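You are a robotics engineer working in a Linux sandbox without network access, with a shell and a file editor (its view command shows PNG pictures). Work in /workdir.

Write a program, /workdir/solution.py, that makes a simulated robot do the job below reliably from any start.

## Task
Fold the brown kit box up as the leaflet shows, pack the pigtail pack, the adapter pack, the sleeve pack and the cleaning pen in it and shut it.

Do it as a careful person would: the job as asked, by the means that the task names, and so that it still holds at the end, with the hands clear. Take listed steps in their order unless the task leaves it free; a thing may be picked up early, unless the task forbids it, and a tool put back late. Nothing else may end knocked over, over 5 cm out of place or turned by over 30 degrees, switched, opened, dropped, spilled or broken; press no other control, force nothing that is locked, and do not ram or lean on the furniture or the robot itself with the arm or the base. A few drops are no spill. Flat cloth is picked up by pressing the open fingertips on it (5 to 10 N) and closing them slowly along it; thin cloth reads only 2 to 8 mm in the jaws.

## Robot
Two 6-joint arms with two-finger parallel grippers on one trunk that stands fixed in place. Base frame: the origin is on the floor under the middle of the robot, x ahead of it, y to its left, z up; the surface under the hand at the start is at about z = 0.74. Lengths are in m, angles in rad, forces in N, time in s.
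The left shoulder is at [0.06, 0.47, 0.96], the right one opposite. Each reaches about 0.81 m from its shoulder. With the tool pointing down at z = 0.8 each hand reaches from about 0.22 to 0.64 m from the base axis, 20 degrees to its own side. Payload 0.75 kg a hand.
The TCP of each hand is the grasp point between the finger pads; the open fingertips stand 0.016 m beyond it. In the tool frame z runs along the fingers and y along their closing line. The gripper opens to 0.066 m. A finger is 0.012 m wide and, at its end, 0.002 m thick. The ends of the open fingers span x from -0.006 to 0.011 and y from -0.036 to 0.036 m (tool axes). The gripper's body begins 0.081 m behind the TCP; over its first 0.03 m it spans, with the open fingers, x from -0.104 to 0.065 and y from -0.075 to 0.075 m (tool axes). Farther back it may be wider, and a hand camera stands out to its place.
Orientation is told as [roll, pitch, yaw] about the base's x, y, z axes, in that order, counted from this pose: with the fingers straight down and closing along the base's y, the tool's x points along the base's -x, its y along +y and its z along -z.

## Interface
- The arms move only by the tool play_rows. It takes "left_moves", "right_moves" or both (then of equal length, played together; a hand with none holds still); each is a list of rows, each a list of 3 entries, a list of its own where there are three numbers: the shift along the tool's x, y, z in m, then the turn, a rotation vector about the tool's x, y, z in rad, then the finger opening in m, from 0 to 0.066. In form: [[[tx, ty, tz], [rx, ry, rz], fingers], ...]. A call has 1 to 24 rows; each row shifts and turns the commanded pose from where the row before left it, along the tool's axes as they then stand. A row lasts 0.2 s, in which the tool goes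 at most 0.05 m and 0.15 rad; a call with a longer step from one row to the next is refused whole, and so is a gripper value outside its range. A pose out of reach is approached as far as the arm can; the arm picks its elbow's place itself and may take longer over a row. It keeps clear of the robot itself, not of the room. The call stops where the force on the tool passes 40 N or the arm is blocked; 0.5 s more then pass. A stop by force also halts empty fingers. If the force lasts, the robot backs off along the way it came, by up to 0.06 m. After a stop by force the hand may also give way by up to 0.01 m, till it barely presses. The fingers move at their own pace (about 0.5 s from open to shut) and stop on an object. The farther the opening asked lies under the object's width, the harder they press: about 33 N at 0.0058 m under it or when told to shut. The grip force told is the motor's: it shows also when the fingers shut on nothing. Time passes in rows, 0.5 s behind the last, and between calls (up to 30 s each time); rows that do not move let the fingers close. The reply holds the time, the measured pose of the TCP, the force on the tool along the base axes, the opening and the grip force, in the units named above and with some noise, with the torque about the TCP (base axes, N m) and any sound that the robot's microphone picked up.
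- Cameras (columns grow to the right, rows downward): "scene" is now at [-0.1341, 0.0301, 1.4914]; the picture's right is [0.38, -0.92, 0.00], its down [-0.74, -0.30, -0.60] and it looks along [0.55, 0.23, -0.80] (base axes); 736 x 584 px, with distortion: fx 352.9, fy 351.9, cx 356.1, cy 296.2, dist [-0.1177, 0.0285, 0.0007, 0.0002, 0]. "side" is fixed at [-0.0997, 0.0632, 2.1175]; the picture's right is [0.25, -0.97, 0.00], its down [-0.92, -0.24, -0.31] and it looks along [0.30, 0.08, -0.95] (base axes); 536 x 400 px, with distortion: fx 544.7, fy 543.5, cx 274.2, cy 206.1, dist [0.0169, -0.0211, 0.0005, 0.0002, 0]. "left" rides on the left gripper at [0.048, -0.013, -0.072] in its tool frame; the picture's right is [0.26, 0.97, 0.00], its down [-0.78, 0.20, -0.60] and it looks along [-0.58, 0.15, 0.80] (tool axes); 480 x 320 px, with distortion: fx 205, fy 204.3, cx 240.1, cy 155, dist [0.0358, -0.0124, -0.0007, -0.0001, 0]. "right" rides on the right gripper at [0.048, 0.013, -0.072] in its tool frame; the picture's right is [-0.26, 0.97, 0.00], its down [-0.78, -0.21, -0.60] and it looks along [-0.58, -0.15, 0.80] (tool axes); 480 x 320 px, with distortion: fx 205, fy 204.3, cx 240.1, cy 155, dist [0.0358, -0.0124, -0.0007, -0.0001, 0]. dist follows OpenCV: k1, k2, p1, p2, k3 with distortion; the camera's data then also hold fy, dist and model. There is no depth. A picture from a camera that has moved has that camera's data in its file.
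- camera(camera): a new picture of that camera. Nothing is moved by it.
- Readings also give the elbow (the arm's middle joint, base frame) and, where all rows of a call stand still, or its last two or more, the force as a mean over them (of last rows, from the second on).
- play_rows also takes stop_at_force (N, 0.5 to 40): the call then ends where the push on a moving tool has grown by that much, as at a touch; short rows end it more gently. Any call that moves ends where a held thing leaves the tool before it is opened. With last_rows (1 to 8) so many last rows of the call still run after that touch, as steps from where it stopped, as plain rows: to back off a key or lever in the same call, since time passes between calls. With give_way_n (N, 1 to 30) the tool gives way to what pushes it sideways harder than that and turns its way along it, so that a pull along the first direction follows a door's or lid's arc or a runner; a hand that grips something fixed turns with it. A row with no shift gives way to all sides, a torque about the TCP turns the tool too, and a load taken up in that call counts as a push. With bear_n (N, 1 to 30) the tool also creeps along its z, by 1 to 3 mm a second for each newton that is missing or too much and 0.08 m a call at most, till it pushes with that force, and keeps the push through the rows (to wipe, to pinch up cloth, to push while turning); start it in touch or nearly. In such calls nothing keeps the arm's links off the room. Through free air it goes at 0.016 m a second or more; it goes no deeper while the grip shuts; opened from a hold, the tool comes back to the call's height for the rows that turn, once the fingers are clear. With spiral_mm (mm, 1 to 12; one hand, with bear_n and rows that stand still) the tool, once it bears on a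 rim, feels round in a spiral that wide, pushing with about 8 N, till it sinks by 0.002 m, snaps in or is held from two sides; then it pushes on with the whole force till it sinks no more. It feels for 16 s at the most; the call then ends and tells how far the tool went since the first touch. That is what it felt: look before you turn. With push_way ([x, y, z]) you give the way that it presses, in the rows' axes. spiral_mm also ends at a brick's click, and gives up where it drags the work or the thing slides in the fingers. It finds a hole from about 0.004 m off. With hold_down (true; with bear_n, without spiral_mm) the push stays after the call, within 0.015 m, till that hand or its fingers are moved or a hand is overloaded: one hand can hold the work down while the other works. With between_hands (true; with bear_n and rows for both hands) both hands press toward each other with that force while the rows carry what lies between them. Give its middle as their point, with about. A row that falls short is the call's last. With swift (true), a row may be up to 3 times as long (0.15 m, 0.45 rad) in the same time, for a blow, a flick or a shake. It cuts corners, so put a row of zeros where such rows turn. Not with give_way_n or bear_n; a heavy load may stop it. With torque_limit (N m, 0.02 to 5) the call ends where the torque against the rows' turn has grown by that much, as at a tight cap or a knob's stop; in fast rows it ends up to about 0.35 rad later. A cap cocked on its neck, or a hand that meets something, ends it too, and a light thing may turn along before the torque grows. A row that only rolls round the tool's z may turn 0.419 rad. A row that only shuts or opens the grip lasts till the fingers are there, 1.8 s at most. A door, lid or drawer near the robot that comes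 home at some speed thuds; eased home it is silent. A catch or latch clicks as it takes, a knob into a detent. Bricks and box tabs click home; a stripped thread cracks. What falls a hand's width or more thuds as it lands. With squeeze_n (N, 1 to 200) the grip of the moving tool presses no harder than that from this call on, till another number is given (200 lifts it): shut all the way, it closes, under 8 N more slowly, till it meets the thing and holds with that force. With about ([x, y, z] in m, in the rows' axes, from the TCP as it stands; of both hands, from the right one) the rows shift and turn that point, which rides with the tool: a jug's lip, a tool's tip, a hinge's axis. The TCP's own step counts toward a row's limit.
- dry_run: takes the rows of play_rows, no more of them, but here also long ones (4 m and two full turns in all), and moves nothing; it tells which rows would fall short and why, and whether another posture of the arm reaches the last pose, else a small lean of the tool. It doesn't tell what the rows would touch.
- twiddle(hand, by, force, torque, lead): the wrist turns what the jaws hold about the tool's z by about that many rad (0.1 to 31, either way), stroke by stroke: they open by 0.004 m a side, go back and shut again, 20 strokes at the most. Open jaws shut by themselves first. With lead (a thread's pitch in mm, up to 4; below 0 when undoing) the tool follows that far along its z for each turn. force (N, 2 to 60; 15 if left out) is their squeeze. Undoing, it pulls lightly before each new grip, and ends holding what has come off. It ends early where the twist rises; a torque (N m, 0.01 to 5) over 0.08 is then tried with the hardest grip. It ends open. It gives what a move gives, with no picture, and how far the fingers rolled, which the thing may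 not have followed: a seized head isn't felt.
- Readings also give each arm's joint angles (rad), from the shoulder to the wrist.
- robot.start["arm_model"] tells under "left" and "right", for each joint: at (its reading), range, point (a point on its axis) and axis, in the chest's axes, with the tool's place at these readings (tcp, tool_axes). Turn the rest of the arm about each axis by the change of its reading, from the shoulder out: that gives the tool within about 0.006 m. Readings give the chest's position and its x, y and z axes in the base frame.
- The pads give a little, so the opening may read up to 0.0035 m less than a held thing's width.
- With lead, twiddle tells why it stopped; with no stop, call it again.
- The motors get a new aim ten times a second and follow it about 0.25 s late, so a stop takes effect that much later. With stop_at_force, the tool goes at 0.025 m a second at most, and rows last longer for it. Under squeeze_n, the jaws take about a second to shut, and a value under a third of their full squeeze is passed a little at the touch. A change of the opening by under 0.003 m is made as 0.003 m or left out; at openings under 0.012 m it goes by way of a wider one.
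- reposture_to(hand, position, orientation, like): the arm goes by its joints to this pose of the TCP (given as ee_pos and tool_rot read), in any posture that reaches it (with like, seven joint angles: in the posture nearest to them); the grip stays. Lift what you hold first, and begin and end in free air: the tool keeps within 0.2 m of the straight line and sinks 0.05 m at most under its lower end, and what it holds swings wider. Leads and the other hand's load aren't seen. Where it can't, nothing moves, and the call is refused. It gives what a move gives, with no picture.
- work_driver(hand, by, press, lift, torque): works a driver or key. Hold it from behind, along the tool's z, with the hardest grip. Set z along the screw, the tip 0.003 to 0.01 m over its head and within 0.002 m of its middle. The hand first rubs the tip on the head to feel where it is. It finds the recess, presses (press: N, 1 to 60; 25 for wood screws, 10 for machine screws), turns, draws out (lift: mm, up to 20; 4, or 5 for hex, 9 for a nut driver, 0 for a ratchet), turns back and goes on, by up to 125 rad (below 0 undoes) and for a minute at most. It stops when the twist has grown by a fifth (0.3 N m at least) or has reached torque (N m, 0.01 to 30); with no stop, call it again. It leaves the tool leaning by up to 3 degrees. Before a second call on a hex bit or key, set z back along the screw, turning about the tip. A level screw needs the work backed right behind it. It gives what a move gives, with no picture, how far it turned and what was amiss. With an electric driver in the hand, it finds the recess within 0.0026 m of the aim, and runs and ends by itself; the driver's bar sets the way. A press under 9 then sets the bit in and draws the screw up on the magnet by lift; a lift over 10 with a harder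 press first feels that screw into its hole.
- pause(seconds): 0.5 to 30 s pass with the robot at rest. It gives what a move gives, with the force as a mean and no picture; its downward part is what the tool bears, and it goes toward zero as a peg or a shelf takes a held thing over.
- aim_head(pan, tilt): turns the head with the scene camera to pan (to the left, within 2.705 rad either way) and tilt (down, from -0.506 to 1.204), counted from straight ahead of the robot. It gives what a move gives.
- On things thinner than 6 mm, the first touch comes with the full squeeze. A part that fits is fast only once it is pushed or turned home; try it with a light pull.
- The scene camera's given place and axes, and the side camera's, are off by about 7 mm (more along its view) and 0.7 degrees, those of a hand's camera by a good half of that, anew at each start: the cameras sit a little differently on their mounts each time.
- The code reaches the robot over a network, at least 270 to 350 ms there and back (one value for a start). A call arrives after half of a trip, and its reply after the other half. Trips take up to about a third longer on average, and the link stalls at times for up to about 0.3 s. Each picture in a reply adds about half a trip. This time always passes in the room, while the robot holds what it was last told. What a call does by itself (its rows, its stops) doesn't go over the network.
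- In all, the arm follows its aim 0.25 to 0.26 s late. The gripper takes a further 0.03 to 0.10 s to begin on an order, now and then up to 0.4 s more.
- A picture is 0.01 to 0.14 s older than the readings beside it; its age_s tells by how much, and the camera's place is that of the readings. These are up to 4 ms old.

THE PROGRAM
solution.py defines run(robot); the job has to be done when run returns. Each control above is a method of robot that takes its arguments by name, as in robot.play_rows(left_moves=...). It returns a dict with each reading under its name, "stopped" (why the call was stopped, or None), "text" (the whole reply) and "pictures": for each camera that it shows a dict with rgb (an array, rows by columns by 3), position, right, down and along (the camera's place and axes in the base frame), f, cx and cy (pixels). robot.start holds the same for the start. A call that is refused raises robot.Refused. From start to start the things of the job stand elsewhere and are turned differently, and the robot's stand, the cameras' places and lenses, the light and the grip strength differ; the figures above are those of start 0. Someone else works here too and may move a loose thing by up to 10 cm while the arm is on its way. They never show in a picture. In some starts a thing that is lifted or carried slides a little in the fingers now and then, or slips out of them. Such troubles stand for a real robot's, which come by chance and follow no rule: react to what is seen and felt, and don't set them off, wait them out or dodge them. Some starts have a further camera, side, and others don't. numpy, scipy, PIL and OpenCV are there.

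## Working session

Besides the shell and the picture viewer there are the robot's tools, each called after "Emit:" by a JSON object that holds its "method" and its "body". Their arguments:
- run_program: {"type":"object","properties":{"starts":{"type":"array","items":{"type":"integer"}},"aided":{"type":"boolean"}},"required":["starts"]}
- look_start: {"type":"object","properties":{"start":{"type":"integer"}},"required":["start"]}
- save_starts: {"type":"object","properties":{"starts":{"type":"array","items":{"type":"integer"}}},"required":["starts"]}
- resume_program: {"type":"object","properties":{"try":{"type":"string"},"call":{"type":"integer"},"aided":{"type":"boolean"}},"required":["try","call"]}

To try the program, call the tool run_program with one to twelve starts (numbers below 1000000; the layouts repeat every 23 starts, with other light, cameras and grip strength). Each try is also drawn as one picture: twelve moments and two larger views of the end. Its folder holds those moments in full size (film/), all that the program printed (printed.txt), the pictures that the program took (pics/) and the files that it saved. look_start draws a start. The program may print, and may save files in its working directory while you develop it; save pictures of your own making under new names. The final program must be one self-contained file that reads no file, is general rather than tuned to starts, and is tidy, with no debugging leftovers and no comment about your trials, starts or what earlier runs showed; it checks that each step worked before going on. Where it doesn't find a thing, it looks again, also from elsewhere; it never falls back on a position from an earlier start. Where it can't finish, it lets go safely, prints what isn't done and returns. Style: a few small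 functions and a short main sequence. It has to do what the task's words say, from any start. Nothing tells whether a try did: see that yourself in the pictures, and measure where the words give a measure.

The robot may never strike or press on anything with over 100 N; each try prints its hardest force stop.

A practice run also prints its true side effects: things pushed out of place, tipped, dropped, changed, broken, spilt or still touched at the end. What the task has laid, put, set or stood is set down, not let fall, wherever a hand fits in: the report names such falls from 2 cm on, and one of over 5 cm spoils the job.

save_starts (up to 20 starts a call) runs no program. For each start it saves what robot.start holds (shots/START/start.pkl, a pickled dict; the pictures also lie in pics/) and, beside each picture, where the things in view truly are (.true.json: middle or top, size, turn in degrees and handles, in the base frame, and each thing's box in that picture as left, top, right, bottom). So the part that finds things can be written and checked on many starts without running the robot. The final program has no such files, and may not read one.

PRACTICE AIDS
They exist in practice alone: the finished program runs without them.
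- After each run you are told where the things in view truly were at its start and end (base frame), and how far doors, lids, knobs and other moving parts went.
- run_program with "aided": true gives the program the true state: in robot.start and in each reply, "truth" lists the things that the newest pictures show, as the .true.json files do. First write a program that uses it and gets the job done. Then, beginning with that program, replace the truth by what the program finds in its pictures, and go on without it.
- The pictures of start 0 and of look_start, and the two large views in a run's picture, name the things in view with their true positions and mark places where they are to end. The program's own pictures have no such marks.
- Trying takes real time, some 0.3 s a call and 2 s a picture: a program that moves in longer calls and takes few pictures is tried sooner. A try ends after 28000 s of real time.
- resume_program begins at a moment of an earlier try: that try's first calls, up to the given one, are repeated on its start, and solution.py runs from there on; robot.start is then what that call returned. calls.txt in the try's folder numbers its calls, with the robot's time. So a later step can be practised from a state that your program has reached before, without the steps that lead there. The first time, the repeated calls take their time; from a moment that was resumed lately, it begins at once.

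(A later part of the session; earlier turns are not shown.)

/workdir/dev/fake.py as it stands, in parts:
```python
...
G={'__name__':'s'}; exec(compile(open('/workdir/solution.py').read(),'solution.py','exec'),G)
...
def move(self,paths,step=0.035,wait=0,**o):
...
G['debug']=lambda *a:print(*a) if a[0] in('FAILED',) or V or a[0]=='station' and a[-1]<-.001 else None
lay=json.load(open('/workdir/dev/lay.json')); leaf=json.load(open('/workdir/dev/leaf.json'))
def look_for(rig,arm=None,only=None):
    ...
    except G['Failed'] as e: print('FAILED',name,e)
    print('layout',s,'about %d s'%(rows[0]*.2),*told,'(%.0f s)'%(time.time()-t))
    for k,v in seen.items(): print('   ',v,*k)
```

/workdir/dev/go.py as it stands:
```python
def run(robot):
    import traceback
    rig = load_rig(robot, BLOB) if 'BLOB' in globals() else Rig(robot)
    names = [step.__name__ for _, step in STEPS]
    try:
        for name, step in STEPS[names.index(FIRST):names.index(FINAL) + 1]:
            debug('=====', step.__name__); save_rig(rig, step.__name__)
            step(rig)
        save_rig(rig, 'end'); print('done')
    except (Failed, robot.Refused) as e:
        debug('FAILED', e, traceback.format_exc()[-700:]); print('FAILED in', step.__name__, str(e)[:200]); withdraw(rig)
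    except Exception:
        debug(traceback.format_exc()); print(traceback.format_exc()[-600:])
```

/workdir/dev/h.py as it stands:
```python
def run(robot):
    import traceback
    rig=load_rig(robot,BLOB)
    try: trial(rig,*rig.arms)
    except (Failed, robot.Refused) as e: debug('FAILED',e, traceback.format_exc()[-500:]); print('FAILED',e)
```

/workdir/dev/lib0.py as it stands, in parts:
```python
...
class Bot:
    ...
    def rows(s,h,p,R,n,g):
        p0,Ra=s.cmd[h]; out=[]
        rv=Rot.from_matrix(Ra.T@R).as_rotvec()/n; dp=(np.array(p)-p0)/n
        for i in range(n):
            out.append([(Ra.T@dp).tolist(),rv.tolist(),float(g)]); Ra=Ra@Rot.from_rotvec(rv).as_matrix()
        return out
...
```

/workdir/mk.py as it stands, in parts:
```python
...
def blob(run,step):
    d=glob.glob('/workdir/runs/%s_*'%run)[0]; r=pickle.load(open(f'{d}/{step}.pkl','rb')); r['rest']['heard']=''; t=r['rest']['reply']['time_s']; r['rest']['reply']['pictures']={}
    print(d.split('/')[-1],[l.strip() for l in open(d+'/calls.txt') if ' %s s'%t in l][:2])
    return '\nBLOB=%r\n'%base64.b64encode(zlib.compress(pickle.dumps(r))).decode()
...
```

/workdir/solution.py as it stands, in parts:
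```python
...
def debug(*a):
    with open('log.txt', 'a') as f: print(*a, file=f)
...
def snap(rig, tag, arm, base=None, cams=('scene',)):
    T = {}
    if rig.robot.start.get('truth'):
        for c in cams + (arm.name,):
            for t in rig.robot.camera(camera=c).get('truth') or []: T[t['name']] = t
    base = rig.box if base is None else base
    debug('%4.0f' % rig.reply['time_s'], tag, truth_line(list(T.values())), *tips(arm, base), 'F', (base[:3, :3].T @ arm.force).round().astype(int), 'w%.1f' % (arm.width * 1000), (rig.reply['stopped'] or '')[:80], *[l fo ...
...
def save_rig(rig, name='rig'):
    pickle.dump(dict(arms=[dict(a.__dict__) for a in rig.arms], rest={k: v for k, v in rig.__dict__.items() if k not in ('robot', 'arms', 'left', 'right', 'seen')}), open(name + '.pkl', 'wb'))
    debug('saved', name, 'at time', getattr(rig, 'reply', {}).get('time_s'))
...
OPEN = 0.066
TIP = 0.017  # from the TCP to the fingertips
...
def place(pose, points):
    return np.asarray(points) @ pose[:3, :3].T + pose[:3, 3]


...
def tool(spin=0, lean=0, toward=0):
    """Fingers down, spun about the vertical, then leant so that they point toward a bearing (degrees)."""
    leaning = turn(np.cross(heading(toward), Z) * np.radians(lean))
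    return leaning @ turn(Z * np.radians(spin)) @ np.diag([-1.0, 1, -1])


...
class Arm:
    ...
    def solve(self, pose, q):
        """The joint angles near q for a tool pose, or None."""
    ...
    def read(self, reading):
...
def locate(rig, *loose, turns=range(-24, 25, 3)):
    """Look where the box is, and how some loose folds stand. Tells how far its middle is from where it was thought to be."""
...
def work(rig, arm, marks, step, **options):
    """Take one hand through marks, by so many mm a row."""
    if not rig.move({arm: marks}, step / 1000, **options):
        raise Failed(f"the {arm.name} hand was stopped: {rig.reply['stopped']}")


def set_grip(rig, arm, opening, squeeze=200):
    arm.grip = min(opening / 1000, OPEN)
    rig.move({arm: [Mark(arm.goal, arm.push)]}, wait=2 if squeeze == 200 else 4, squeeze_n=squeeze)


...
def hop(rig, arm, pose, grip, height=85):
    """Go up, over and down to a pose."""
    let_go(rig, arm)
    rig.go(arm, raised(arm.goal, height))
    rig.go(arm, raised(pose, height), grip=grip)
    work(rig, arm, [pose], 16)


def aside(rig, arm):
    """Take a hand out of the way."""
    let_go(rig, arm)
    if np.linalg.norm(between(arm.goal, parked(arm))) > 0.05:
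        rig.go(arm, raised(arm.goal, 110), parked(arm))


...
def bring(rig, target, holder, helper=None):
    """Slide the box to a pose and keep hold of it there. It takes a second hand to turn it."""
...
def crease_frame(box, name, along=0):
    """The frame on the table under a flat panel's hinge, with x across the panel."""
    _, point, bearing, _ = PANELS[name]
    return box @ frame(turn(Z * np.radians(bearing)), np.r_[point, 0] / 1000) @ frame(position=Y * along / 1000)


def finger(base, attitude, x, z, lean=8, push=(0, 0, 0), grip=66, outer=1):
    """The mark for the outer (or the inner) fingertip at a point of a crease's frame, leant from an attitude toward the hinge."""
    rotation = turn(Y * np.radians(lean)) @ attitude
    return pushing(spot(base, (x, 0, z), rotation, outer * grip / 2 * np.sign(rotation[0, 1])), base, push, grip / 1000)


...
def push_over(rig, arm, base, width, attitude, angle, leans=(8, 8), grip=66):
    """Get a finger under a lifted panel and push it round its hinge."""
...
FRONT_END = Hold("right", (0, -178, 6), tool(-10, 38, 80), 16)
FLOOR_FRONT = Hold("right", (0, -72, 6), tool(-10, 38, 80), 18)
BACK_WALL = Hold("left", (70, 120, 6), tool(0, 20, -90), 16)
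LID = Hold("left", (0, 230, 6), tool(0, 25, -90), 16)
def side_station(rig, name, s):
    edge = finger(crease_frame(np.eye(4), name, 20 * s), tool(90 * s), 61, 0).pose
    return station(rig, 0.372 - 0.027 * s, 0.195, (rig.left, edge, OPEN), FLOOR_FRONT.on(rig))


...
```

```bash
cd /workdir; cut -c1-170 runs/080_start12/log.txt | grep -v "^   [cpas]" | grep -v "^saved"
```

```text
===== survey
located [0.368 0.161] 11.8 {} [251, 252] [0.375 0.160 11]
leaflet [0.545 0.15  0.   ] 11.0
located [0.369 0.161] 11.8 {} [255, 256] [0.375 0.160 11]
calibration [381, 190, 170, 183, 131, 138, 192, 256, 165, 282, 298, 232, 151] rms 0.53 1.8
calibration [381, 190, 170, 183, 131, 138, 192, 257, 165, 282, 298, 232, 150] rms 0.52 1.8
calibration [381, 190, 170, 183, 131, 138, 192, 256, 165, 282, 298, 232, 151] rms 0.52 1.8
[ 0.0052  0.0061  0.0093 -0.0032 -0.0002  0.0182] [[ 0.0147 -0.0081  0.0141 -0.036  -0.0172 -0.021  -0.0051  0.0021 -0.0078  0.002   0.0029 -0.0015]
 [-0.0154 -0.0012 -0.0023  0.0463  0.0084 -0.0454  0.0028  0.0006 -0.0022  0.0005 -0.0001  0.004 ]]
located [0.376 0.161] 11.4 {} [328, 328] [0.375 0.160 11]
leaflet [0.545 0.135 0.06 ] 11.0
===== clear_table
station 0.345 0.195 [0.345 0.195] 0.0 0.026
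items {'cle': array([ 0.238, -0.161,  1.381]), 'ada': array([ 0.57 , -0.149, -1.112]), 'pig': array([ 0.319, -0.117, -0.145]), 'sle': array([ 0.394, -0.234, -1.511])}
blocking [] []
===== raise_sides
station 0.345 0.195 [0.345 0.195] 0.0 0.026
located [0.376 0.161] 11.4 {} [304, 304] [0.375 0.160 11]
located [0.376 0.161] 11.3 {} [253, 253] [0.375 0.160 11]
located [0.347 0.194] -0.1 {} [264, 264] [0.346 0.193 0]
station 0.345 0.195 [0.345 0.195] 0.0 0.026
located [0.348 0.194] 0.2 {} [262, 262] [0.348 0.193 0]
located [0.347 0.192] 0.2 {} [259, 259] [0.347 0.190 0]
 127 seated [0.345 0.190 1] [51  1  0] [-7  1  6] F [14 -3  8] w57.6 
 131 lifted True [0.339 0.190 4] [  7 -16  23] [-34 -14  30] F [ 7 -5 -4] w40.8 
 141 seated [0.339 0.190 5] [44 -1  0] [-7 -1  6] F [17 -6  0] w51.3 
 146 lifted False [0.335 0.190 7] [-12 -11  41] [-36 -10  45] F [ 4 -3 -4] w23.8 
located [0.335 0.191] 6.9 {} [78, 220] [0.335 0.190 7]
 163 seated [0.334 0.190 8] [51  2  0] [-7  2  6] F [13 -3  8] w58.4 
 167 lifted True [0.329 0.189 10] Rs=6 [  6 -15  23] [-37 -12  30] F [ 7 -6 -3] w44.3 
 177 seated [0.327 0.189 11] [43  1  0] [-13   1   6] F [15 -5 -2] w56.6 
 182 lifted True [0.325 0.189 12] Rs=87 [ 0 -2 43] [-34  -1  48] F [ 9 -2 -1] w34.5 
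 187 set [0.326 0.189 12] Rs=43 [60 -2 37] [-5 -2 44] F [-7  5  1] w65.8 
located [0.327 0.19 ] 12.5 {'far side': 22} [182, 181] [0.326 0.189 12]
 194 folded [0.326 0.189 12] Rs=128 [-27  -1  36] [-93   0  45] F [ 9 -5 -2] w66.0 
 203 far side [0.326 0.189 12] Rs=69 [-50 156 322] [ -6 205 321] F [ 3 -4  2] w65.8 
station 0.399 0.195 [0.399 0.195] 0.0 0.018
located [0.323 0.188] 11.8 {} [138, 138] [0.326 0.189 12]
located [0.406 0.194] 5.5 {} [299, 299] [0.405 0.192 5]
located [0.406 0.194] 5.4 {} [246, 247] [0.405 0.193 5]
located [0.398 0.197] 0.0 {} [346, 346] [0.397 0.196 0]
located [0.397 0.197] -0.0 {} [342, 342] [0.396 0.196 0]
 258 seated [0.396 0.196 0] [-5  2  6] [54  2  0] F [ 7  0 12] w59.0 
 262 lifted True [0.404 0.194 -4] [-22  -1  36] [16  0 31] F [ 0  0 -4] w38.1 
 272 seated [0.407 0.194 -5] [0 1 4] [43  1 -1] F [ 7 -1  8] w43.6 
 277 lifted False [0.411 0.193 -7] [-24  -2  49] [-10  -1  47] F [ 0  0 -5] w13.9 
located [0.412 0.195] -6.3 {} [257, 257] [0.411 0.193 -7]
 294 seated [0.411 0.193 -7] [-1  1  5] [54  1 -1] F [ 8  0 12] w55.3 
 298 lifted True [0.417 0.191 -9] Ls=26 [-11  -2  29] [42 -2 23] F [12 -3 -8] w54.0 
 308 seated [0.417 0.192 -9] Ls=6 [-4  0  5] [47  0  0] F [11 -4 10] w51.3 
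 313 lifted True [0.417 0.192 -9] Ls=81 [-30   1  50] [10  2 45] F [ 2  2 -6] w39.6 
 317 set [0.417 0.192 -9] Ls=40 [-4  1 44] [61  1 37] F [-4  5 -3] w65.7 
located [0.416 0.193] -9.3 {'near side': 40} [208, 209] [0.417 0.192 -9]
 324 folded [0.417 0.192 -9] Ls=131 [-94   2  45] [-28   3  36] F [ 8 -2  4] w65.9 
 333 near side [0.417 0.192 -9] Ls=70 [-192  110  323] [-169  171  322] F [ 1 -1 -3] w65.7 
===== fold_ears
station 0.36 0.195 [0.36  0.195] 0.0 0.013
located [0.41  0.201] -10.4 {} [246, 246] [0.411 0.199 -10]
located [0.409 0.199] -10.6 {} [196, 196] [0.410 0.197 -10]
located [0.364 0.198] -4.5 {} [237, 237] [0.366 0.197 -4]
located [0.365 0.198] -4.5 {} [190, 190] [0.366 0.197 -4]
located [0.365 0.196] -0.5 {} [250, 250] [0.367 0.194 0]
located [0.362 0.199] -1.1 {} [255, 255] [0.364 0.198 -1]
located [0.362 0.199] -1.2 {} [242, 242] [0.363 0.197 -1]
 406 ear [0.363 0.197 -1] LFe=118 Ls=76 [-67 -76  36] [-112  -69   36] F [ 4 -8 -3] w46.1 
located [0.364 0.199] -0.7 {} [170, 170] [0.363 0.197 -1] LFe=63 Ls=68
 422 ear [0.363 0.197 -1] RFe=121 Rs=73 [ 64 -78  36] [110 -71  36] F [ 4 -4 -4] w46.7 
located [0.363 0.198] -0.8 {} [239, 239] [0.363 0.197 -1] RFe=64 Rs=66
 439 ear [0.364 0.197 -1] LBe=168 Ls=84 [-97  54  28] [-85  54  28] F [-4  4  3] w12.0 
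located [0.364 0.199] -0.8 {} [226, 226] [0.364 0.197 -1] LBe=92 Ls=71
 457 ear [0.356 0.197 1] RBe=172 Rs=71 [98 61 31] [85 61 31] F [-9  9 11] w12.5 
 468 ears [0.356 0.197 1] RBe=95 Rs=68 [102  59  73] [72 59 73] F [ 0 -1 -4] w30.6 
===== lock_front
located [0.356 0.199] 1.2 {} [270, 270] [0.356 0.197 1]
located [0.356 0.198] 1.2 {} [262, 262] [0.356 0.197 1]
 494 seated [0.356 0.196 1] [54 -1 -2] [-6 -1  4] F [16 -6 14] w60.5 
 498 lifted True [0.357 0.203 2] IW=12 WT=12 [42  3 25] [-17   2  32] F [15 -2 -2] w59.4 
 507 seated [0.357 0.202 2] IW=-1 WT=-1 [49  0 -1] [-9  0  4] F [18 -7 15] w58.2 
 513 lifted True [0.358 0.206 3] IW=61 WT=18 [11  3 50] [-35   1  56] F [15 -4  8] w46.0 
 517 set [0.358 0.206 3] IW=30 WT=7 [62  4 38] [-3  4 45] F [-13   8  -4] w65.9 
located [0.358 0.208] 2.3 {} [221, 220] [0.358 0.205 3]
 533 folded [0.357 0.204 2] IW=122 WT=20 LFe=73 RFe=73 [-28  -3  30] F [10 -5  4] w0.0 
 540 creased [0.357 0.204 2] WT=8 IW=65 LFe=63 RFe=64 [  -5 -118    2] F [-2 -1 21] w0.0 
located [0.357 0.206] 2.0 {} [224, 232] [0.358 0.204 3]
located [0.355 0.206] 1.9 {} [220, 221] [0.357 0.204 2]
 569 seated [0.357 0.204 2] [60  2  0] [26  2 18] F [13 -2 17] w38.9 
 573 lifted False [0.357 0.211 2] IW=26 WT=4 FW=50 LFe=68 Ls=65 RFe=68 Rs=65 [35  2 37] [14  2 49] F [ 7  3 -4] w24.2 
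located [0.357 0.211] 1.8 {} [176, 176] [0.357 0.210 2] IW=45 WT=7 FW=23 LFe=63 RFe=64
 590 seated [0.357 0.210 2] FW=33 [ 32 -11   0] [  9 -11  12] F [15 -8 12] w26.0 
 594 lifted False [0.355 0.208 1] FW=56 WT=2 IW=22 LFe=71 RFe=71 [ 15 -15  18] [  6 -15  23] F [  2   2 -14] w10.8 
located [0.356 0.209] 1.2 {} [171, 171] [0.355 0.208 1] IW=45 WT=7 FW=28 LFe=63 RFe=64
 612 seated [0.355 0.207 1] FW=35 [ 33 -13   0] [ 10 -14  12] F [13 -6 10] w25.5 
 616 lifted False [0.355 0.207 1] FW=60 WT=-2 IW=11 LFe=73 Ls=62 RFe=73 Rs=62 [ 12 -14  21] F [ -6   6 -14] w2.6 
located [0.355 0.209] 1.1 {} [173, 173] [0.355 0.207 1] IW=38 WT=5 FW=31 LFe=63 RFe=64
 634 seated [0.355 0.207 1] [ 31 -13   0] [  8 -13  12] F [ 22 -11  16] w25.4 
 638 lifted False [0.355 0.209 1] WT=-2 FW=62 IW=13 LFe=74 RFe=74 [ 12 -12  24] [  6 -12  28] F [ -3   6 -13] w7.2 
FAILED the front wall could not be lifted Traceback (most recent call last):
  File "solution.py", line 1587, in run
    step(rig)
    ~~~~^^^^^
  File "solution.py", line 1220, in lock_front
    raise_front(rig)
    ~~~~~~~~~~~^^^^^
  File "solution.py", line 1174, in raise_front
    lift(rig, right, "front wall", 54, tool(90), -15, lifts=[(25, 7)], lean=30, clear=36)
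    ~~~~^^^^^^^^^^^^^^^^^^^^^^^^^^^^^^^^^^^^^^^^^^^^^^^^^^^^^^^^^^^^^^^^^^^^^^^^^^^^^^^^^
  File "solution.py", line 1089, in lift
    raise Failed(f"the {name} could not be lifted")
<run_path>.Failed: the front wall could not be lifted
```

```bash
cd /workdir; wc -l dev/e[2-9].py dev/e1[01].py dev/e3[1-5].py | tail -20; for n in 3 4 5 6; do echo "### $n"; grep -v "^def B\|^def Rb\|^def where\|^def say" dev/e$n.py | cut -c1-210 | tail -32; done
```

```text
   24 dev/e2.py
   22 dev/e3.py
   11 dev/e4.py
   21 dev/e5.py
   13 dev/e6.py
   15 dev/e7.py
   19 dev/e8.py
   17 dev/e9.py
   23 dev/e10.py
   14 dev/e11.py
   26 dev/e31.py
   14 dev/e32.py
   23 dev/e33.py
   14 dev/e34.py
   21 dev/e35.py
  277 total
### 3
def tool(az,tilt,spin=0):
    ax=np.array([np.sin(D(az)),-np.cos(D(az)),0])
    return Rot.from_rotvec(ax*D(tilt)).as_matrix()@rpy(0,0,D(spin))
def run(robot):
    b=Bot(robot); log=[]
    import io,contextlib
    def mv(tag,pic=None,**k):
        with contextlib.redirect_stdout(io.StringIO()): r=dict(b.move(**k))
        r['cmd']=dict(b.cmd); r['tag']=tag
        if pic: r['pictures']=robot.camera(camera=pic)['pictures']
        log.append(r)
    PL,PR=np.array([.38,.25,.83]),np.array([.38,.0,.83]); RL,RR=tool(-60,15,0),tool(60,30,0)
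    mv('go',left=(PL,RL,.066),right=(PR,RR,.066))
    for ax in range(3):
        for d in list(range(0,31,3))+list(range(27,-31,-3))+list(range(-27,1,3)):
            e=np.eye(3)[ax]*d/1000
            mv('lin%d'%ax,left=(PL+e,RL,.066),right=(PR+e,RR,.066))
    for i in range(3): mv('still',left=(PL,RL,.066),right=(PR,RR,.066),still=10)
    mv('go',right=(PR+[0,-.2,.1],RR,.066),left=([.30,.2,.83],tool(0,0,0),.066))
    for i,z in enumerate(list(np.arange(.78,.715,-.004))+list(np.arange(.72,.785,.004))):
        mv('press',pic='left' if i%2==0 else None,left=([.30,.2,z],tool(0,0,0),.066))
    pickle.dump(log,open('log.pkl','wb'))
### 4
def run(robot):
    rig=Rig(robot); t=time.process_time()
    survey(rig); debug('cpu',time.process_time()-t)
    tell(rig,'done'); save_rig(rig)
    for arm,p,R in ((rig.left,(0,0.05),tool(0)),(rig.left,(0,0.0),tool(-90,30,-90)),(rig.left,(-.05,0.0),tool(0,30,-90)),(rig.right,(0,-.12),tool(0,30,90)),(rig.right,(0,-.15),tool(90,10,90)),(rig.right,(0.05,-
        P=place(rig.box,(*p,0.003))
        rig.go(arm,tip_at(P+Z*.1,R),tip_at(P+Z*.015,R),grip=0); tell(rig,'above',arm,None); rig.settle(arm); tell(rig,'settled',arm,None)
        rig.move({arm:[tip_at(P-Z*.012,R)]},step=.002,stop_at_force=8); tell(rig,'touch',arm,None)
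        rig.go(arm,tip_at(P+Z*.1,R))
        if p==(-.05,0.0): rig.go(arm,parked(arm))
    debug(rig.reply['text'])
### 5
def press(rig,arm,force,poses=(),hold=False,step=.004,wait=6):
    way=(arm.pose[:3,:3].T@-Z).tolist()
    return rig.move({arm:list(poses)},step=step,wait=wait,bear_n=force,push_way=way,**({'hold_down':True} if hold else {}))
def run(robot):
    rig=load_rig(robot,BLOB); L,R=rig.arms
    RL=Rb(rig,0,20,-90)
    rig.go(L,tip_at(B(rig,0,20,100),RL),tip_at(B(rig,0,20,12),RL),grip=0); tell(rig,'above',L,None); rig.settle(L); tell(rig,'settled',L,None)
    press(rig,L,8,hold=True); tell(rig,'hold',L,None); extra(rig); L.restart()
    RR=Rb(rig,0,40,90); side=-0.034
    def T(y,z): return tip_at(B(rig,0,y,z),RR,side)
    rig.go(R,T(-215,100),T(-215,10),grip=OPEN); tell(rig,'above',R,None); rig.settle(R); tell(rig,'settled',R,None)
    press(rig,R,3); tell(rig,'down',R,'right'); extra(rig); R.restart()
    debug(place(np.linalg.inv(rig.box)@R.pose,(0,side,TIP)))
    for k in range(5):
        press(rig,R,3,[frame(R.goal[:3,:3],R.goal[:3,3]+rig.box[:3,1]*.005)],wait=0); R.restart(); tell(rig,'slide',R); debug(place(np.linalg.inv(rig.box)@R.pose,(0,side,TIP)),L.force)
    rig.look(R)
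    for k in range(4):
        rig.move({R:[frame(R.goal[:3,:3],R.goal[:3,3]+rig.box[:3,1]*.002+Z*.005)]}); tell(rig,'lift',R); debug(place(np.linalg.inv(rig.box)@R.pose,(0,side,TIP)),L.force)
    rig.look(R); save_rig(rig)
### 6
def run(robot):
    rig=load_rig(robot,BLOB); L,R=rig.arms
    RL=Rb(rig,0,25,-90)
    rig.go(L,tip_at(B(rig,0,50,100),RL),tip_at(B(rig,0,50,12),RL),grip=0); say(rig,'settled',L,0,None)
    rig.move({L:[tip_at(B(rig,0,50,3),RL)]},step=.004); say(rig,'touch',L,0,None)
    for f in (5,10,15):
        L.push=-Z*f; rig.move({L:[]},ramp=3); say(rig,'hold %d'%f,L,0,None)
    RR=Rb(rig,0,25,90); side=-0.034
    def T(y,z,RR=RR): return tip_at(B(rig,0,y,z),RR,side)
    rig.go(R,T(-210,100),T(-210,10),grip=OPEN); say(rig,'settled',R,side,None)
    for y,z,fy,fz in ((-210,0,0,-3),(-201,0,1,-2),(-201,0,3,-1),(-201,2,4,0),(-201,5,4,0),(-201,8,4,0),(-200,12,4,0),(-199,17,3,0),(-197,25,2,0),(-190,35,0,0)):
        R.push=Fb(rig,0,fy,fz); rig.move({R:[T(y,z)]},step=.004,ramp=3); say(rig,'to %d %d'%(y,z),R,side)
    rig.look(R); save_rig(rig)
```

```bash
cd /workdir; for n in 7 8 9 10 11 31 32 33; do echo "### $n"; cat dev/e$n.py | cut -c1-250; done; for r in 01[0-9] 02[0-9]; do :; done; ls runs | head -40 | tr '\n' ' '
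```

```text
### 7
def run(robot):
    rig=Rig(robot); L,R=rig.arms; rng=np.random.default_rng(1)
    for k in range(14):
        T={}
        for arm,s in ((L,1),(R,-1)):
            while True:
                p=np.array([rng.uniform(.24,.44),s*rng.uniform(.02 if (k%2==0)==(s>0) else .24,.14 if (k%2==0)==(s>0) else .36),rng.uniform(.86,.92)])
                pose=frame(tool(rng.uniform(-60,60),rng.uniform(0,35),s*rng.uniform(-110,-20)),p)
                try: arm.plan(glide(arm.goal,[pose],.035)); break
                except Failed: pass
            T[arm]=[pose]
        rig.move(T)
        for i in range(3):
            try: rig.move({a:[frame(T[a][0][:3,:3],T[a][0][:3,3]+rng.normal(size=3)*.012)] for a in rig.arms},step=.008,wait=2*(i==1))
            except Failed: pass
### 8
def run(robot):
    rig=load_rig(robot,BLOB); L,R=rig.arms
    RR=Rb(rig,0,35,90)
    rig.go(R,tip_at(B(rig,10,-50,100),RR),tip_at(B(rig,10,-50,12),RR),grip=0)
    R.push=-Z*22; rig.move({R:[tip_at(B(rig,10,-50,3),RR)]},step=.004,ramp=8); say(rig,'hold',R,0,None)
    for lean,force in ((8,10),):
        debug('---',lean,force)
        RL=Rb(rig,-90,lean,0); side=-0.033
        def T(x,z): return tip_at(B(rig,x,10,z),RL,side)
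        def A(a,r=52,d=0): a=np.radians(a); return T(-91.5-r*np.cos(a)-d*np.sin(a),1.5+r*np.sin(a)-d*np.cos(a))
        rig.go(L,T(-153,60),T(-153,10),grip=OPEN)
        L.push=Fb(rig,0,0,-2); rig.move({L:[T(-153,0)]},step=.004,ramp=3); say(rig,'down',L,side,None)
        L.push=Fb(rig,force,0,-1); R.push=Fb(rig,-force/2,0,-22); rig.move({L:[T(-143.5,0)],R:[]},step=.003,ramp=6); say(rig,'edge',L,side,None)
        for a in (4,8,12,16,20,25,30,35,40,45):
            L.push=Fb(rig,force*np.cos(np.radians(a)),0,-force*np.sin(np.radians(a))*.5)
            rig.move({L:[A(a,d=1.5)]},step=.001,ramp=4); say(rig,a,L,side,'left')
            if np.hypot(*(where(rig,L,side)[[0,2]]+[91.5,0]))<42: break
        L.push=Fb(rig,0,0,0); R.push=-Z*22; rig.move({L:[A(a,70)],R:[]},step=.006); say(rig,'released',L,side,'left')
    save_rig(rig)
### 9
def run(robot):
    rig=load_rig(robot,BLOB); L,R=rig.arms
    RL=Rb(rig,-90,8,0); side=-0.033
    def T(x,z): return tip_at(B(rig,x,20,z),RL,side)
    def A(a,out=0):
        a=np.radians(a); r=53 if a<1.2 else 45
        return T(-87-r*np.cos(a)-1.5*np.sin(a)-1-out,1.5+r*np.sin(a)-(10 if a<1.2 else 0))
    rig.go(L,T(-75,65),T(-145,65),A(43,8),step=.02)
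    last=43
    for top in (110,130,150,170):
        L.push=Fb(rig,4,0,0)
        rig.move({L:[A(a) for a in np.linspace(last,90,5)]},step=.006,ramp=4)
        L.push=Fb(rig,5*np.sin(np.radians(top)),0,5*np.cos(np.radians(top)))
        rig.move({L:[A(a) for a in np.linspace(90,top,5)]},step=.006,ramp=8); say(rig,top,L,side,'left')
        L.push=Fb(rig,0,0,0); last=.56*(top-10)-10
        rig.move({L:[A(a) for a in np.linspace(top,last,6)]+[A(last,8)]},step=.01); say(rig,'released',L,side,'left')
    save_rig(rig)
### 10
import re
def rows_to(start,poses):
    out=[]
    for p in poses:
        s=between(start,p); out.append([s[3:].tolist(),s[:3].tolist(),0.066]); start=p
    return out
def probe(robot,arm,poses):
    t=robot.dry_run(**{arm.name+'_moves':rows_to(arm.command,poses)})['text']
    m=re.search(r'row (\d+): ([^;]*); short by ([\d.]+) m',t)
    return (int(m.group(1)),m.group(2)[-22:],float(m.group(3))) if m else t
def run(robot):
    rig=load_rig(robot,BLOB); L,R=rig.arms
    for spin,lean,toward in ((-90,0,0),(-90,8,0),(-90,20,0),(-90,-10,0),(90,0,0),(0,0,0),(0,20,0),(-45,0,0),(-90,25,-90),(-90,-25,-90),(0,25,-90)):
        out=[]
        for z in (.742,.76,.78,.80):
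            RL=tool(spin,lean,toward)
            r=probe(robot,L,[tip_at((.3,.15,.9),RL),tip_at((.35,.15,z),RL),tip_at((.1,.15,z),RL)])
            out.append(round(.1+r[2],3) if r[0]==3 and 'body' in r[1] else r)
        debug(spin,lean,toward,out)
    rig.go(R,tip_at((.35,.0,.85),tool(0,30,90)),tip_at((.35,.05,.77),tool(0,30,90)))
    for spin,lean,toward in ((-90,0,0),(90,0,0),(0,0,0),(0,25,-90),(-90,25,-90)):
        RL=tool(spin,lean,toward)
        debug(spin,lean,probe(robot,L,[tip_at((.3,.3,.9),RL),tip_at((.35,.3,.77),RL),tip_at((.35,.0,.77),RL)]))
### 11
def run(robot):
    rig=load_rig(robot,BLOB); L,R=rig.arms
    RR=Rb(rig,0,35,90)
    rig.go(R,tip_at(B(rig,0,-50,100),RR),tip_at(B(rig,0,-50,12),RR),grip=0)
    rig.move({R:[tip_at(B(rig,0,-50,3),RR),(tip_at(B(rig,0,-50,3),RR),Fb(rig,-2,0,-22))]},step=.004); say(rig,'hold',R,0,None)
    for lean in (8,0):
      for force in (4,8):
        for step in (.001,.003,.006):
            RL=Rb(rig,-90,lean,0); side=-0.033
            def T(x,z): return tip_at(B(rig,x,0,z),RL,side)
            def A(a,r=52): a=np.radians(a); return T(-91.5-r*np.cos(a),r*np.sin(a))
            rig.go(L,T(-153,20),T(-153,8),grip=OPEN)
            rig.move({L:[(T(-153,0),Fb(rig,0,0,-2)),(T(-144,0),Fb(rig,1,0,-2)),(T(-143.5,0),Fb(rig,force,0,-1))]},step=.003); e=where(rig,L,side)
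            rig.move({L:[(A(a),Fb(rig,force,0,0)) for a in (5,10)]},step=step); say(rig,'lean %d force %d step %.3f %s'%(lean,force,step,e),L,side,'left')
### 31
MUTE=('LBe','RBe','LFe','RFe','Ls','Rs','FW','WT','IW')
def hold_lid(rig,x,y=218):
    R=rig.right; rot=tool(70,35,80)
    hop(rig,R,spot(rig.box,(x,y,16),rot),0,85); press(rig,R,spot(rig.box,(x,y,6),rot),18)
def on_lid(rig,back,lid):
    return panel_poses(rig.box,{'back wall':back,'lid':lid})['lid']
def trial(rig,L,R):
    rig.folds.update({'flap':53,'far wing':54,'near wing':99})
    push_over(rig,L,crease_frame(rig,'flap',0),44.2,tool(-90),178,(30,30),20); rig.folds['flap']=98
    aside(rig,L); let_go(rig,R); snap(rig,'flap',L)
    hold_lid(rig,-35); drag(rig,R,.343,-.11); brace(rig,R,crease_frame(rig,'far wing',0)); locate(rig)
    push_over(rig,L,crease_frame(rig,'far wing',15),43.2,tool(90,30,-90),178); rig.folds['far wing']=98
    aside(rig,L); let_go(rig,R); aside(rig,R); snap(rig,'far',L); locate(rig)
    save_rig(rig,'wings')
    rot=tool(0,40,90)
    hop(rig,R,spot(rig.box,(0,-88,66),rot),0,100); press(rig,R,spot(rig.box,(0,-88,57),rot),15); locate(rig)
    def at(a,lean): 
        p=place(np.linalg.solve(rig.box,on_lid(rig,a,0)),(0,.3183,.0015))*1000
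        rot=tool(0,lean,90)
        return spot(rig.box,p-rot[:,2]*20,rot)
    hop(rig,L,at(0,8),.03,100); L.grip=0; rig.move({L:[L.goal]},wait=4,squeeze_n=12); snap(rig,'pinched',L)
    for aa in ((5,10,20),(30,40),(48,55)):
        work(rig,L,[at(a,np.interp(a,(0,20,55),(8,20,20))) for a in aa],12,wait=1); snap(rig,str(aa),L)
    L.grip=OPEN; rig.move({L:[L.goal]},wait=3,squeeze_n=200); snap(rig,'open',L)
    rig.go(L,frame(position=(0,.03,.03))@L.goal,parked(L)); snap(rig,'free',L)
    save_rig(rig,'raised')
### 32
MUTE=('LBe','RBe','LFe','RFe','Ls','Rs','FW','WT','IW')
def on_lid(rig,back,lid,point):
    return 1000*place(panel_poses(np.eye(4),{'back wall':back,'lid':lid})['lid'],np.divide(point,1000))
def trial(rig,L,R):
    slide(rig,{L:((0,230),tool(0,20,-90))},rig.box@hinge(Z,np.array([0,-.088,0]),np.radians(-9))); aside(rig,L); locate(rig); locate(rig)
    save_rig(rig,'wings')
    def at(a,lean,up=0): return spot(rig.box,on_lid(rig,a,0,(-84,245,22+up)),tool(-90,lean,90))
    hop(rig,L,at(0,-15,30),.04,100); work(rig,L,[at(0,-15)],10); L.grip=0; rig.move({L:[L.goal]},wait=4,squeeze_n=8); snap(rig,'pinched',L)
    for aa in ((5,10,20),(30,40),(50,60)):
        work(rig,L,[at(a,np.interp(a,(0,40),(-15,20))) for a in aa],12,wait=1); snap(rig,str(aa),L)
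    work(rig,L,[at(a,np.interp(a,(0,40),(-15,20))) for a in (50,40,30)],12,wait=1); snap(rig,'back',L)
    L.grip=.04; rig.move({L:[L.goal]},wait=3,squeeze_n=200); snap(rig,'open',L)
    rig.go(L,backed(L.goal,.06),parked(L)); snap(rig,'free',L)
    save_rig(rig,'raised')
### 33
MUTE=('LBe','RBe','LFe','RFe','Ls','Rs','FW','WT','IW')
def on_lid(rig,back,lid,point):
    return 1000*place(panel_poses(np.eye(4),{'back wall':back,'lid':lid})['lid'],np.divide(point,1000))
def trial(rig,L,R):
    def at(a,lean,up=0):
        return spot(rig.box,on_lid(rig,a,0,(-83.5,245,22+up)),turn(X*np.radians(a))@turn(Y*np.radians(10))@tool(-90,lean-a,90))
    hop(rig,L,at(0,-15,30),.04,100); work(rig,L,[at(0,-15)],10); L.grip=0; rig.move({L:[L.goal]},wait=4,squeeze_n=8); snap(rig,'pinched',L)
    work(rig,L,[at(a,np.interp(a,(0,40),(-15,20))) for a in (5,10,20,30,40,50,60,66)],12,wait=1); snap(rig,'up',L)
    work(rig,L,[at(a,np.interp(a,(0,40),(-15,20))) for a in (50,40,30,20)],12,wait=1); snap(rig,'back',L)
    L.grip=.03; rig.move({L:[L.goal]},wait=3,squeeze_n=200); snap(rig,'open',L)
    rig.go(L,backed(L.goal,.06)); 
    hop(rig,L,spot(rig.box,(0,350,20),tool(0,52,-90)),0,130); snap(rig,'behind',L)
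    save_rig(rig,'raised')
    def push(t,f=1.5):
        back=min(.58*t,88 if t<178 else 90); d=np.interp(t,(60,180),(150,135))
        p=on_lid(rig,back,t-back,(0,144.5+d,-2-max(0,24*np.tan(np.radians(60-t)))))
        return pushing(spot(rig.box,p,tool(0,np.interp(t,(30,70,130,170),(52,58,55,44)),-90)),rig.box,f*np.array([0,-sin(t),cos(t)]))
    work(rig,L,[spot(rig.box,(0,305,20),tool(0,52,-90))],10); snap(rig,'under',L)
    for tt in ((25,35,45,60),(70,80,90),(100,110,120),(130,),(140,),(150,),(160,),(170,),(180,)):
        work(rig,L,[push(t) for t in tt],12,wait=1); snap(rig,str(tt[-1]),L,cams=('scene','right'))
    for f in (6,12):
        work(rig,L,[push(180,f)],4,wait=1); snap(rig,'press',L,cams=('scene','right'))
    let_go(rig,R); aside(rig,R); work(rig,L,[L.goal,raised(L.goal,90)],5); aside(rig,L); snap(rig,'end',L)
003_start13 004_start7 005_start7 006_start7 007_start7 008_start7 009_start7 010_start7 011_start1 011_start10 011_start7 012_start7 013_start7 014_start7 015_start7 016_start7 017_start7 018_start7 019_start7 020_start7 021_start7 022_start7 023_start7 024_start7 025_start7 026_start7 027_start7 028_start7 029_start7 030_start7 031_start7 032_start7 033_start7 034_start7 035_start7 036_start7 037_start7 038_start7 039_start7 040_start7 
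```

```bash
cd /workdir; cat > dev/e40.py <<'E'
def pinch_edge(rig, arm, base, width, attitude, angle=34, force=10, down=14):
    span = min(width + 14, 66)
    mark = partial(finger, base, attitude, grip=span)
    work(rig, arm, [mark(width + 8, 9, 6), mark(width + 8, 0, 6, (0, 0, -2)), mark(width - 1, 0, 6, (-4, 0, -3)), mark(width - 1, 0, 3, (-4, 0, -down))], 4, wait=1)
    snap(rig, 'seated', arm, base)
    set_grip(rig, arm, 0, force)
    snap(rig, 'squeezed', arm, base)
    x = 1000 * place(np.linalg.solve(base, arm.pose), (0, -arm.width / 2 * np.sign(attitude[0, 1]), TIP))[0]
    marks = [finger(base, attitude, x, 3, -a, (0, 0, -down), 1000 * arm.width, -1)._replace(grip=0) for a in np.linspace(0, angle, 3)]
    for m in marks[1:] if angle > 15 else marks[-1:]:
        rig.move({arm: [m]}, 0.004, wait=1)
        snap(rig, 'lifted', arm, base)
    set_grip(rig, arm, 66)
    work(rig, arm, [arm.goal, mark(width + 12, 25, 0)], 8)
    snap(rig, 'set', arm, base)
def trial(rig,L,R):
    bring(rig, side_station(rig, "far side", 1), FRONT_END, BACK_WALL)
    for name, s in (("far side", 1), ("near side", -1)):
        bring(rig, side_station(rig, name, s), FLOOR_FRONT, LID)
        if s>0: save_rig(rig,'held')
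        for angle,force in ((8,4),(8,7),(8,14),(34,10)):
            debug('--',name,angle,force); locate(rig)
            base=crease_frame(rig.box,name,20*s)
            hop(rig,L,finger(base,tool(90*s),53.2+8,12,6).pose,OPEN,50 if (angle,force)!=(8,4) else 85)
            pinch_edge(rig,L,base,53.2,tool(90*s),angle,force)
        rig.folds[name]=15
        push_over(rig, L, crease_frame(rig.box, name, 20*s), 53.2, tool(90 * s), 132)
        rig.folds[name] = 68
        aside(rig, L)
E
./mk.py dev/e40.py 080_start7 raise_sides 2>&1 | tail -3; sed -i "s|d=glob.glob('/workdir/runs/%s_\*'%run)\[0\]|d=glob.glob('/workdir/runs/%s*'%run)[0]|" mk.py; ./mk.py dev/e40.py 080_start7 raise_sides
cat > dev/fk.py <<'E'
#!/usr/bin/env python3
"""plan the experiment in solution.py without a robot"""
import sys
src=open('/workdir/dev/fake.py').read(); exec(src[:src.index('lay=json')])
class Robot:
    Refused=KeyError; start={}
    def __getattr__(s,n): return lambda **k:{}
G['run'](Robot()); print('about %d s'%(rows[0]*.2))
for k,v in seen.items(): print('   ',v,*k)
E
python3 dev/fk.py
```

```text
    d=glob.glob('/workdir/runs/%s_*'%run)[0]; r=pickle.load(open(f'{d}/{step}.pkl','rb')); r['rest']['heard']=''; t=r['rest']['reply']['time_s']; r['rest']['reply']['pictures']={}
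      ~~~~~~~~~~~~~~~~~~~~~~~~~~~~~~~~~~~^^^
IndexError: list index out of range
080_start7 ['54 98.4 s play_rows']
FAILED the left hand does not reach [0.446 0.215 0.757] ^^^^
  File "<string>", line 20, in move
  File "solution.py", line 251, in plan
    leg = self.straight(q, last, mark, step) or [(joints, mark.push, mark.grip) for joints in self.swing(q, mark.pose)]
                                                                                              ~~~~~~~~~~^^^^^^^^^^^^^^
  File "solution.py", line 280, in swing
    raise Failed(f"the {self.name} hand does not reach {pose[:3, 3].round(3)}")
s.Failed: the left hand does not reach [0.446 0.215 0.757]

FAILED the left hand does not reach [0.446 0.215 0.757]
about 93 s
```

```bash
cd /workdir; ls; wc -l src/*; cat mk.py
```

```text
dev
mk.py
old
pics
runs
shots
solution.py
src
start0
   54 src/05_debug.py
   91 src/10_geom.py
  208 src/20_arm.py
   47 src/30_view.py
  142 src/40_blank.py
  129 src/45_box.py
   55 src/50_survey.py
  118 src/55_items.py
   55 src/58_room.py
  125 src/59_moves.py
  120 src/60_fold.py
   87 src/65_front.py
  189 src/70_pack.py
  132 src/75_close.py
   25 src/80_main.py
 1577 total
#!/usr/bin/env python3
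"""mk.py [first [final [run]]]: a development build of solution.py that runs these steps, from the run's saved state; mk.py final: the clean build;
mk.py dev/eN.py run step: an experiment from a saved state"""
import sys,glob,base64,zlib,pickle,re
a=sys.argv[1:]
def blob(run,step):
    d=glob.glob('/workdir/runs/%s*'%run)[0]; r=pickle.load(open(f'{d}/{step}.pkl','rb')); r['rest']['heard']=''; t=r['rest']['reply']['time_s']; r['rest']['reply']['pictures']={}
    print(d.split('/')[-1],[l.strip() for l in open(d+'/calls.txt') if ' %s s'%t in l][:2])
    return '\nBLOB=%r\n'%base64.b64encode(zlib.compress(pickle.dumps(r))).decode()
if a[:1]==['final']:
    s=''.join(open(f).read() for f in sorted(glob.glob('/workdir/src/[1-8]*.py')))
    s=re.sub(r'(?m)^( *)return snap\(.*\n',r'\1return\n',s)
    s=re.sub(r'(?m)^ *(snap|debug|keep|log|log_look|things|save_rig)\(.*\n','',s)
else:
    s=''.join(open(f).read() for f in sorted(glob.glob('/workdir/src/[0-8]*.py')))
    open('/workdir/dev/core.py','w').write(s)
    if a and a[0].endswith('.py'):
        s+=blob(a[1],a[2])+open('/workdir/dev/h.py').read()+open(a[0]).read()
    else:
        s+='\nFIRST,FINAL=%r,%r\n'%((a+['survey'])[0],a[1] if len(a)>1 else 'shut')+(blob(a[2],a[0]) if len(a)>2 else '')+open('/workdir/dev/go.py').read()
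open('/workdir/solution.py','w').write(s); compile(s,'s','exec')
```

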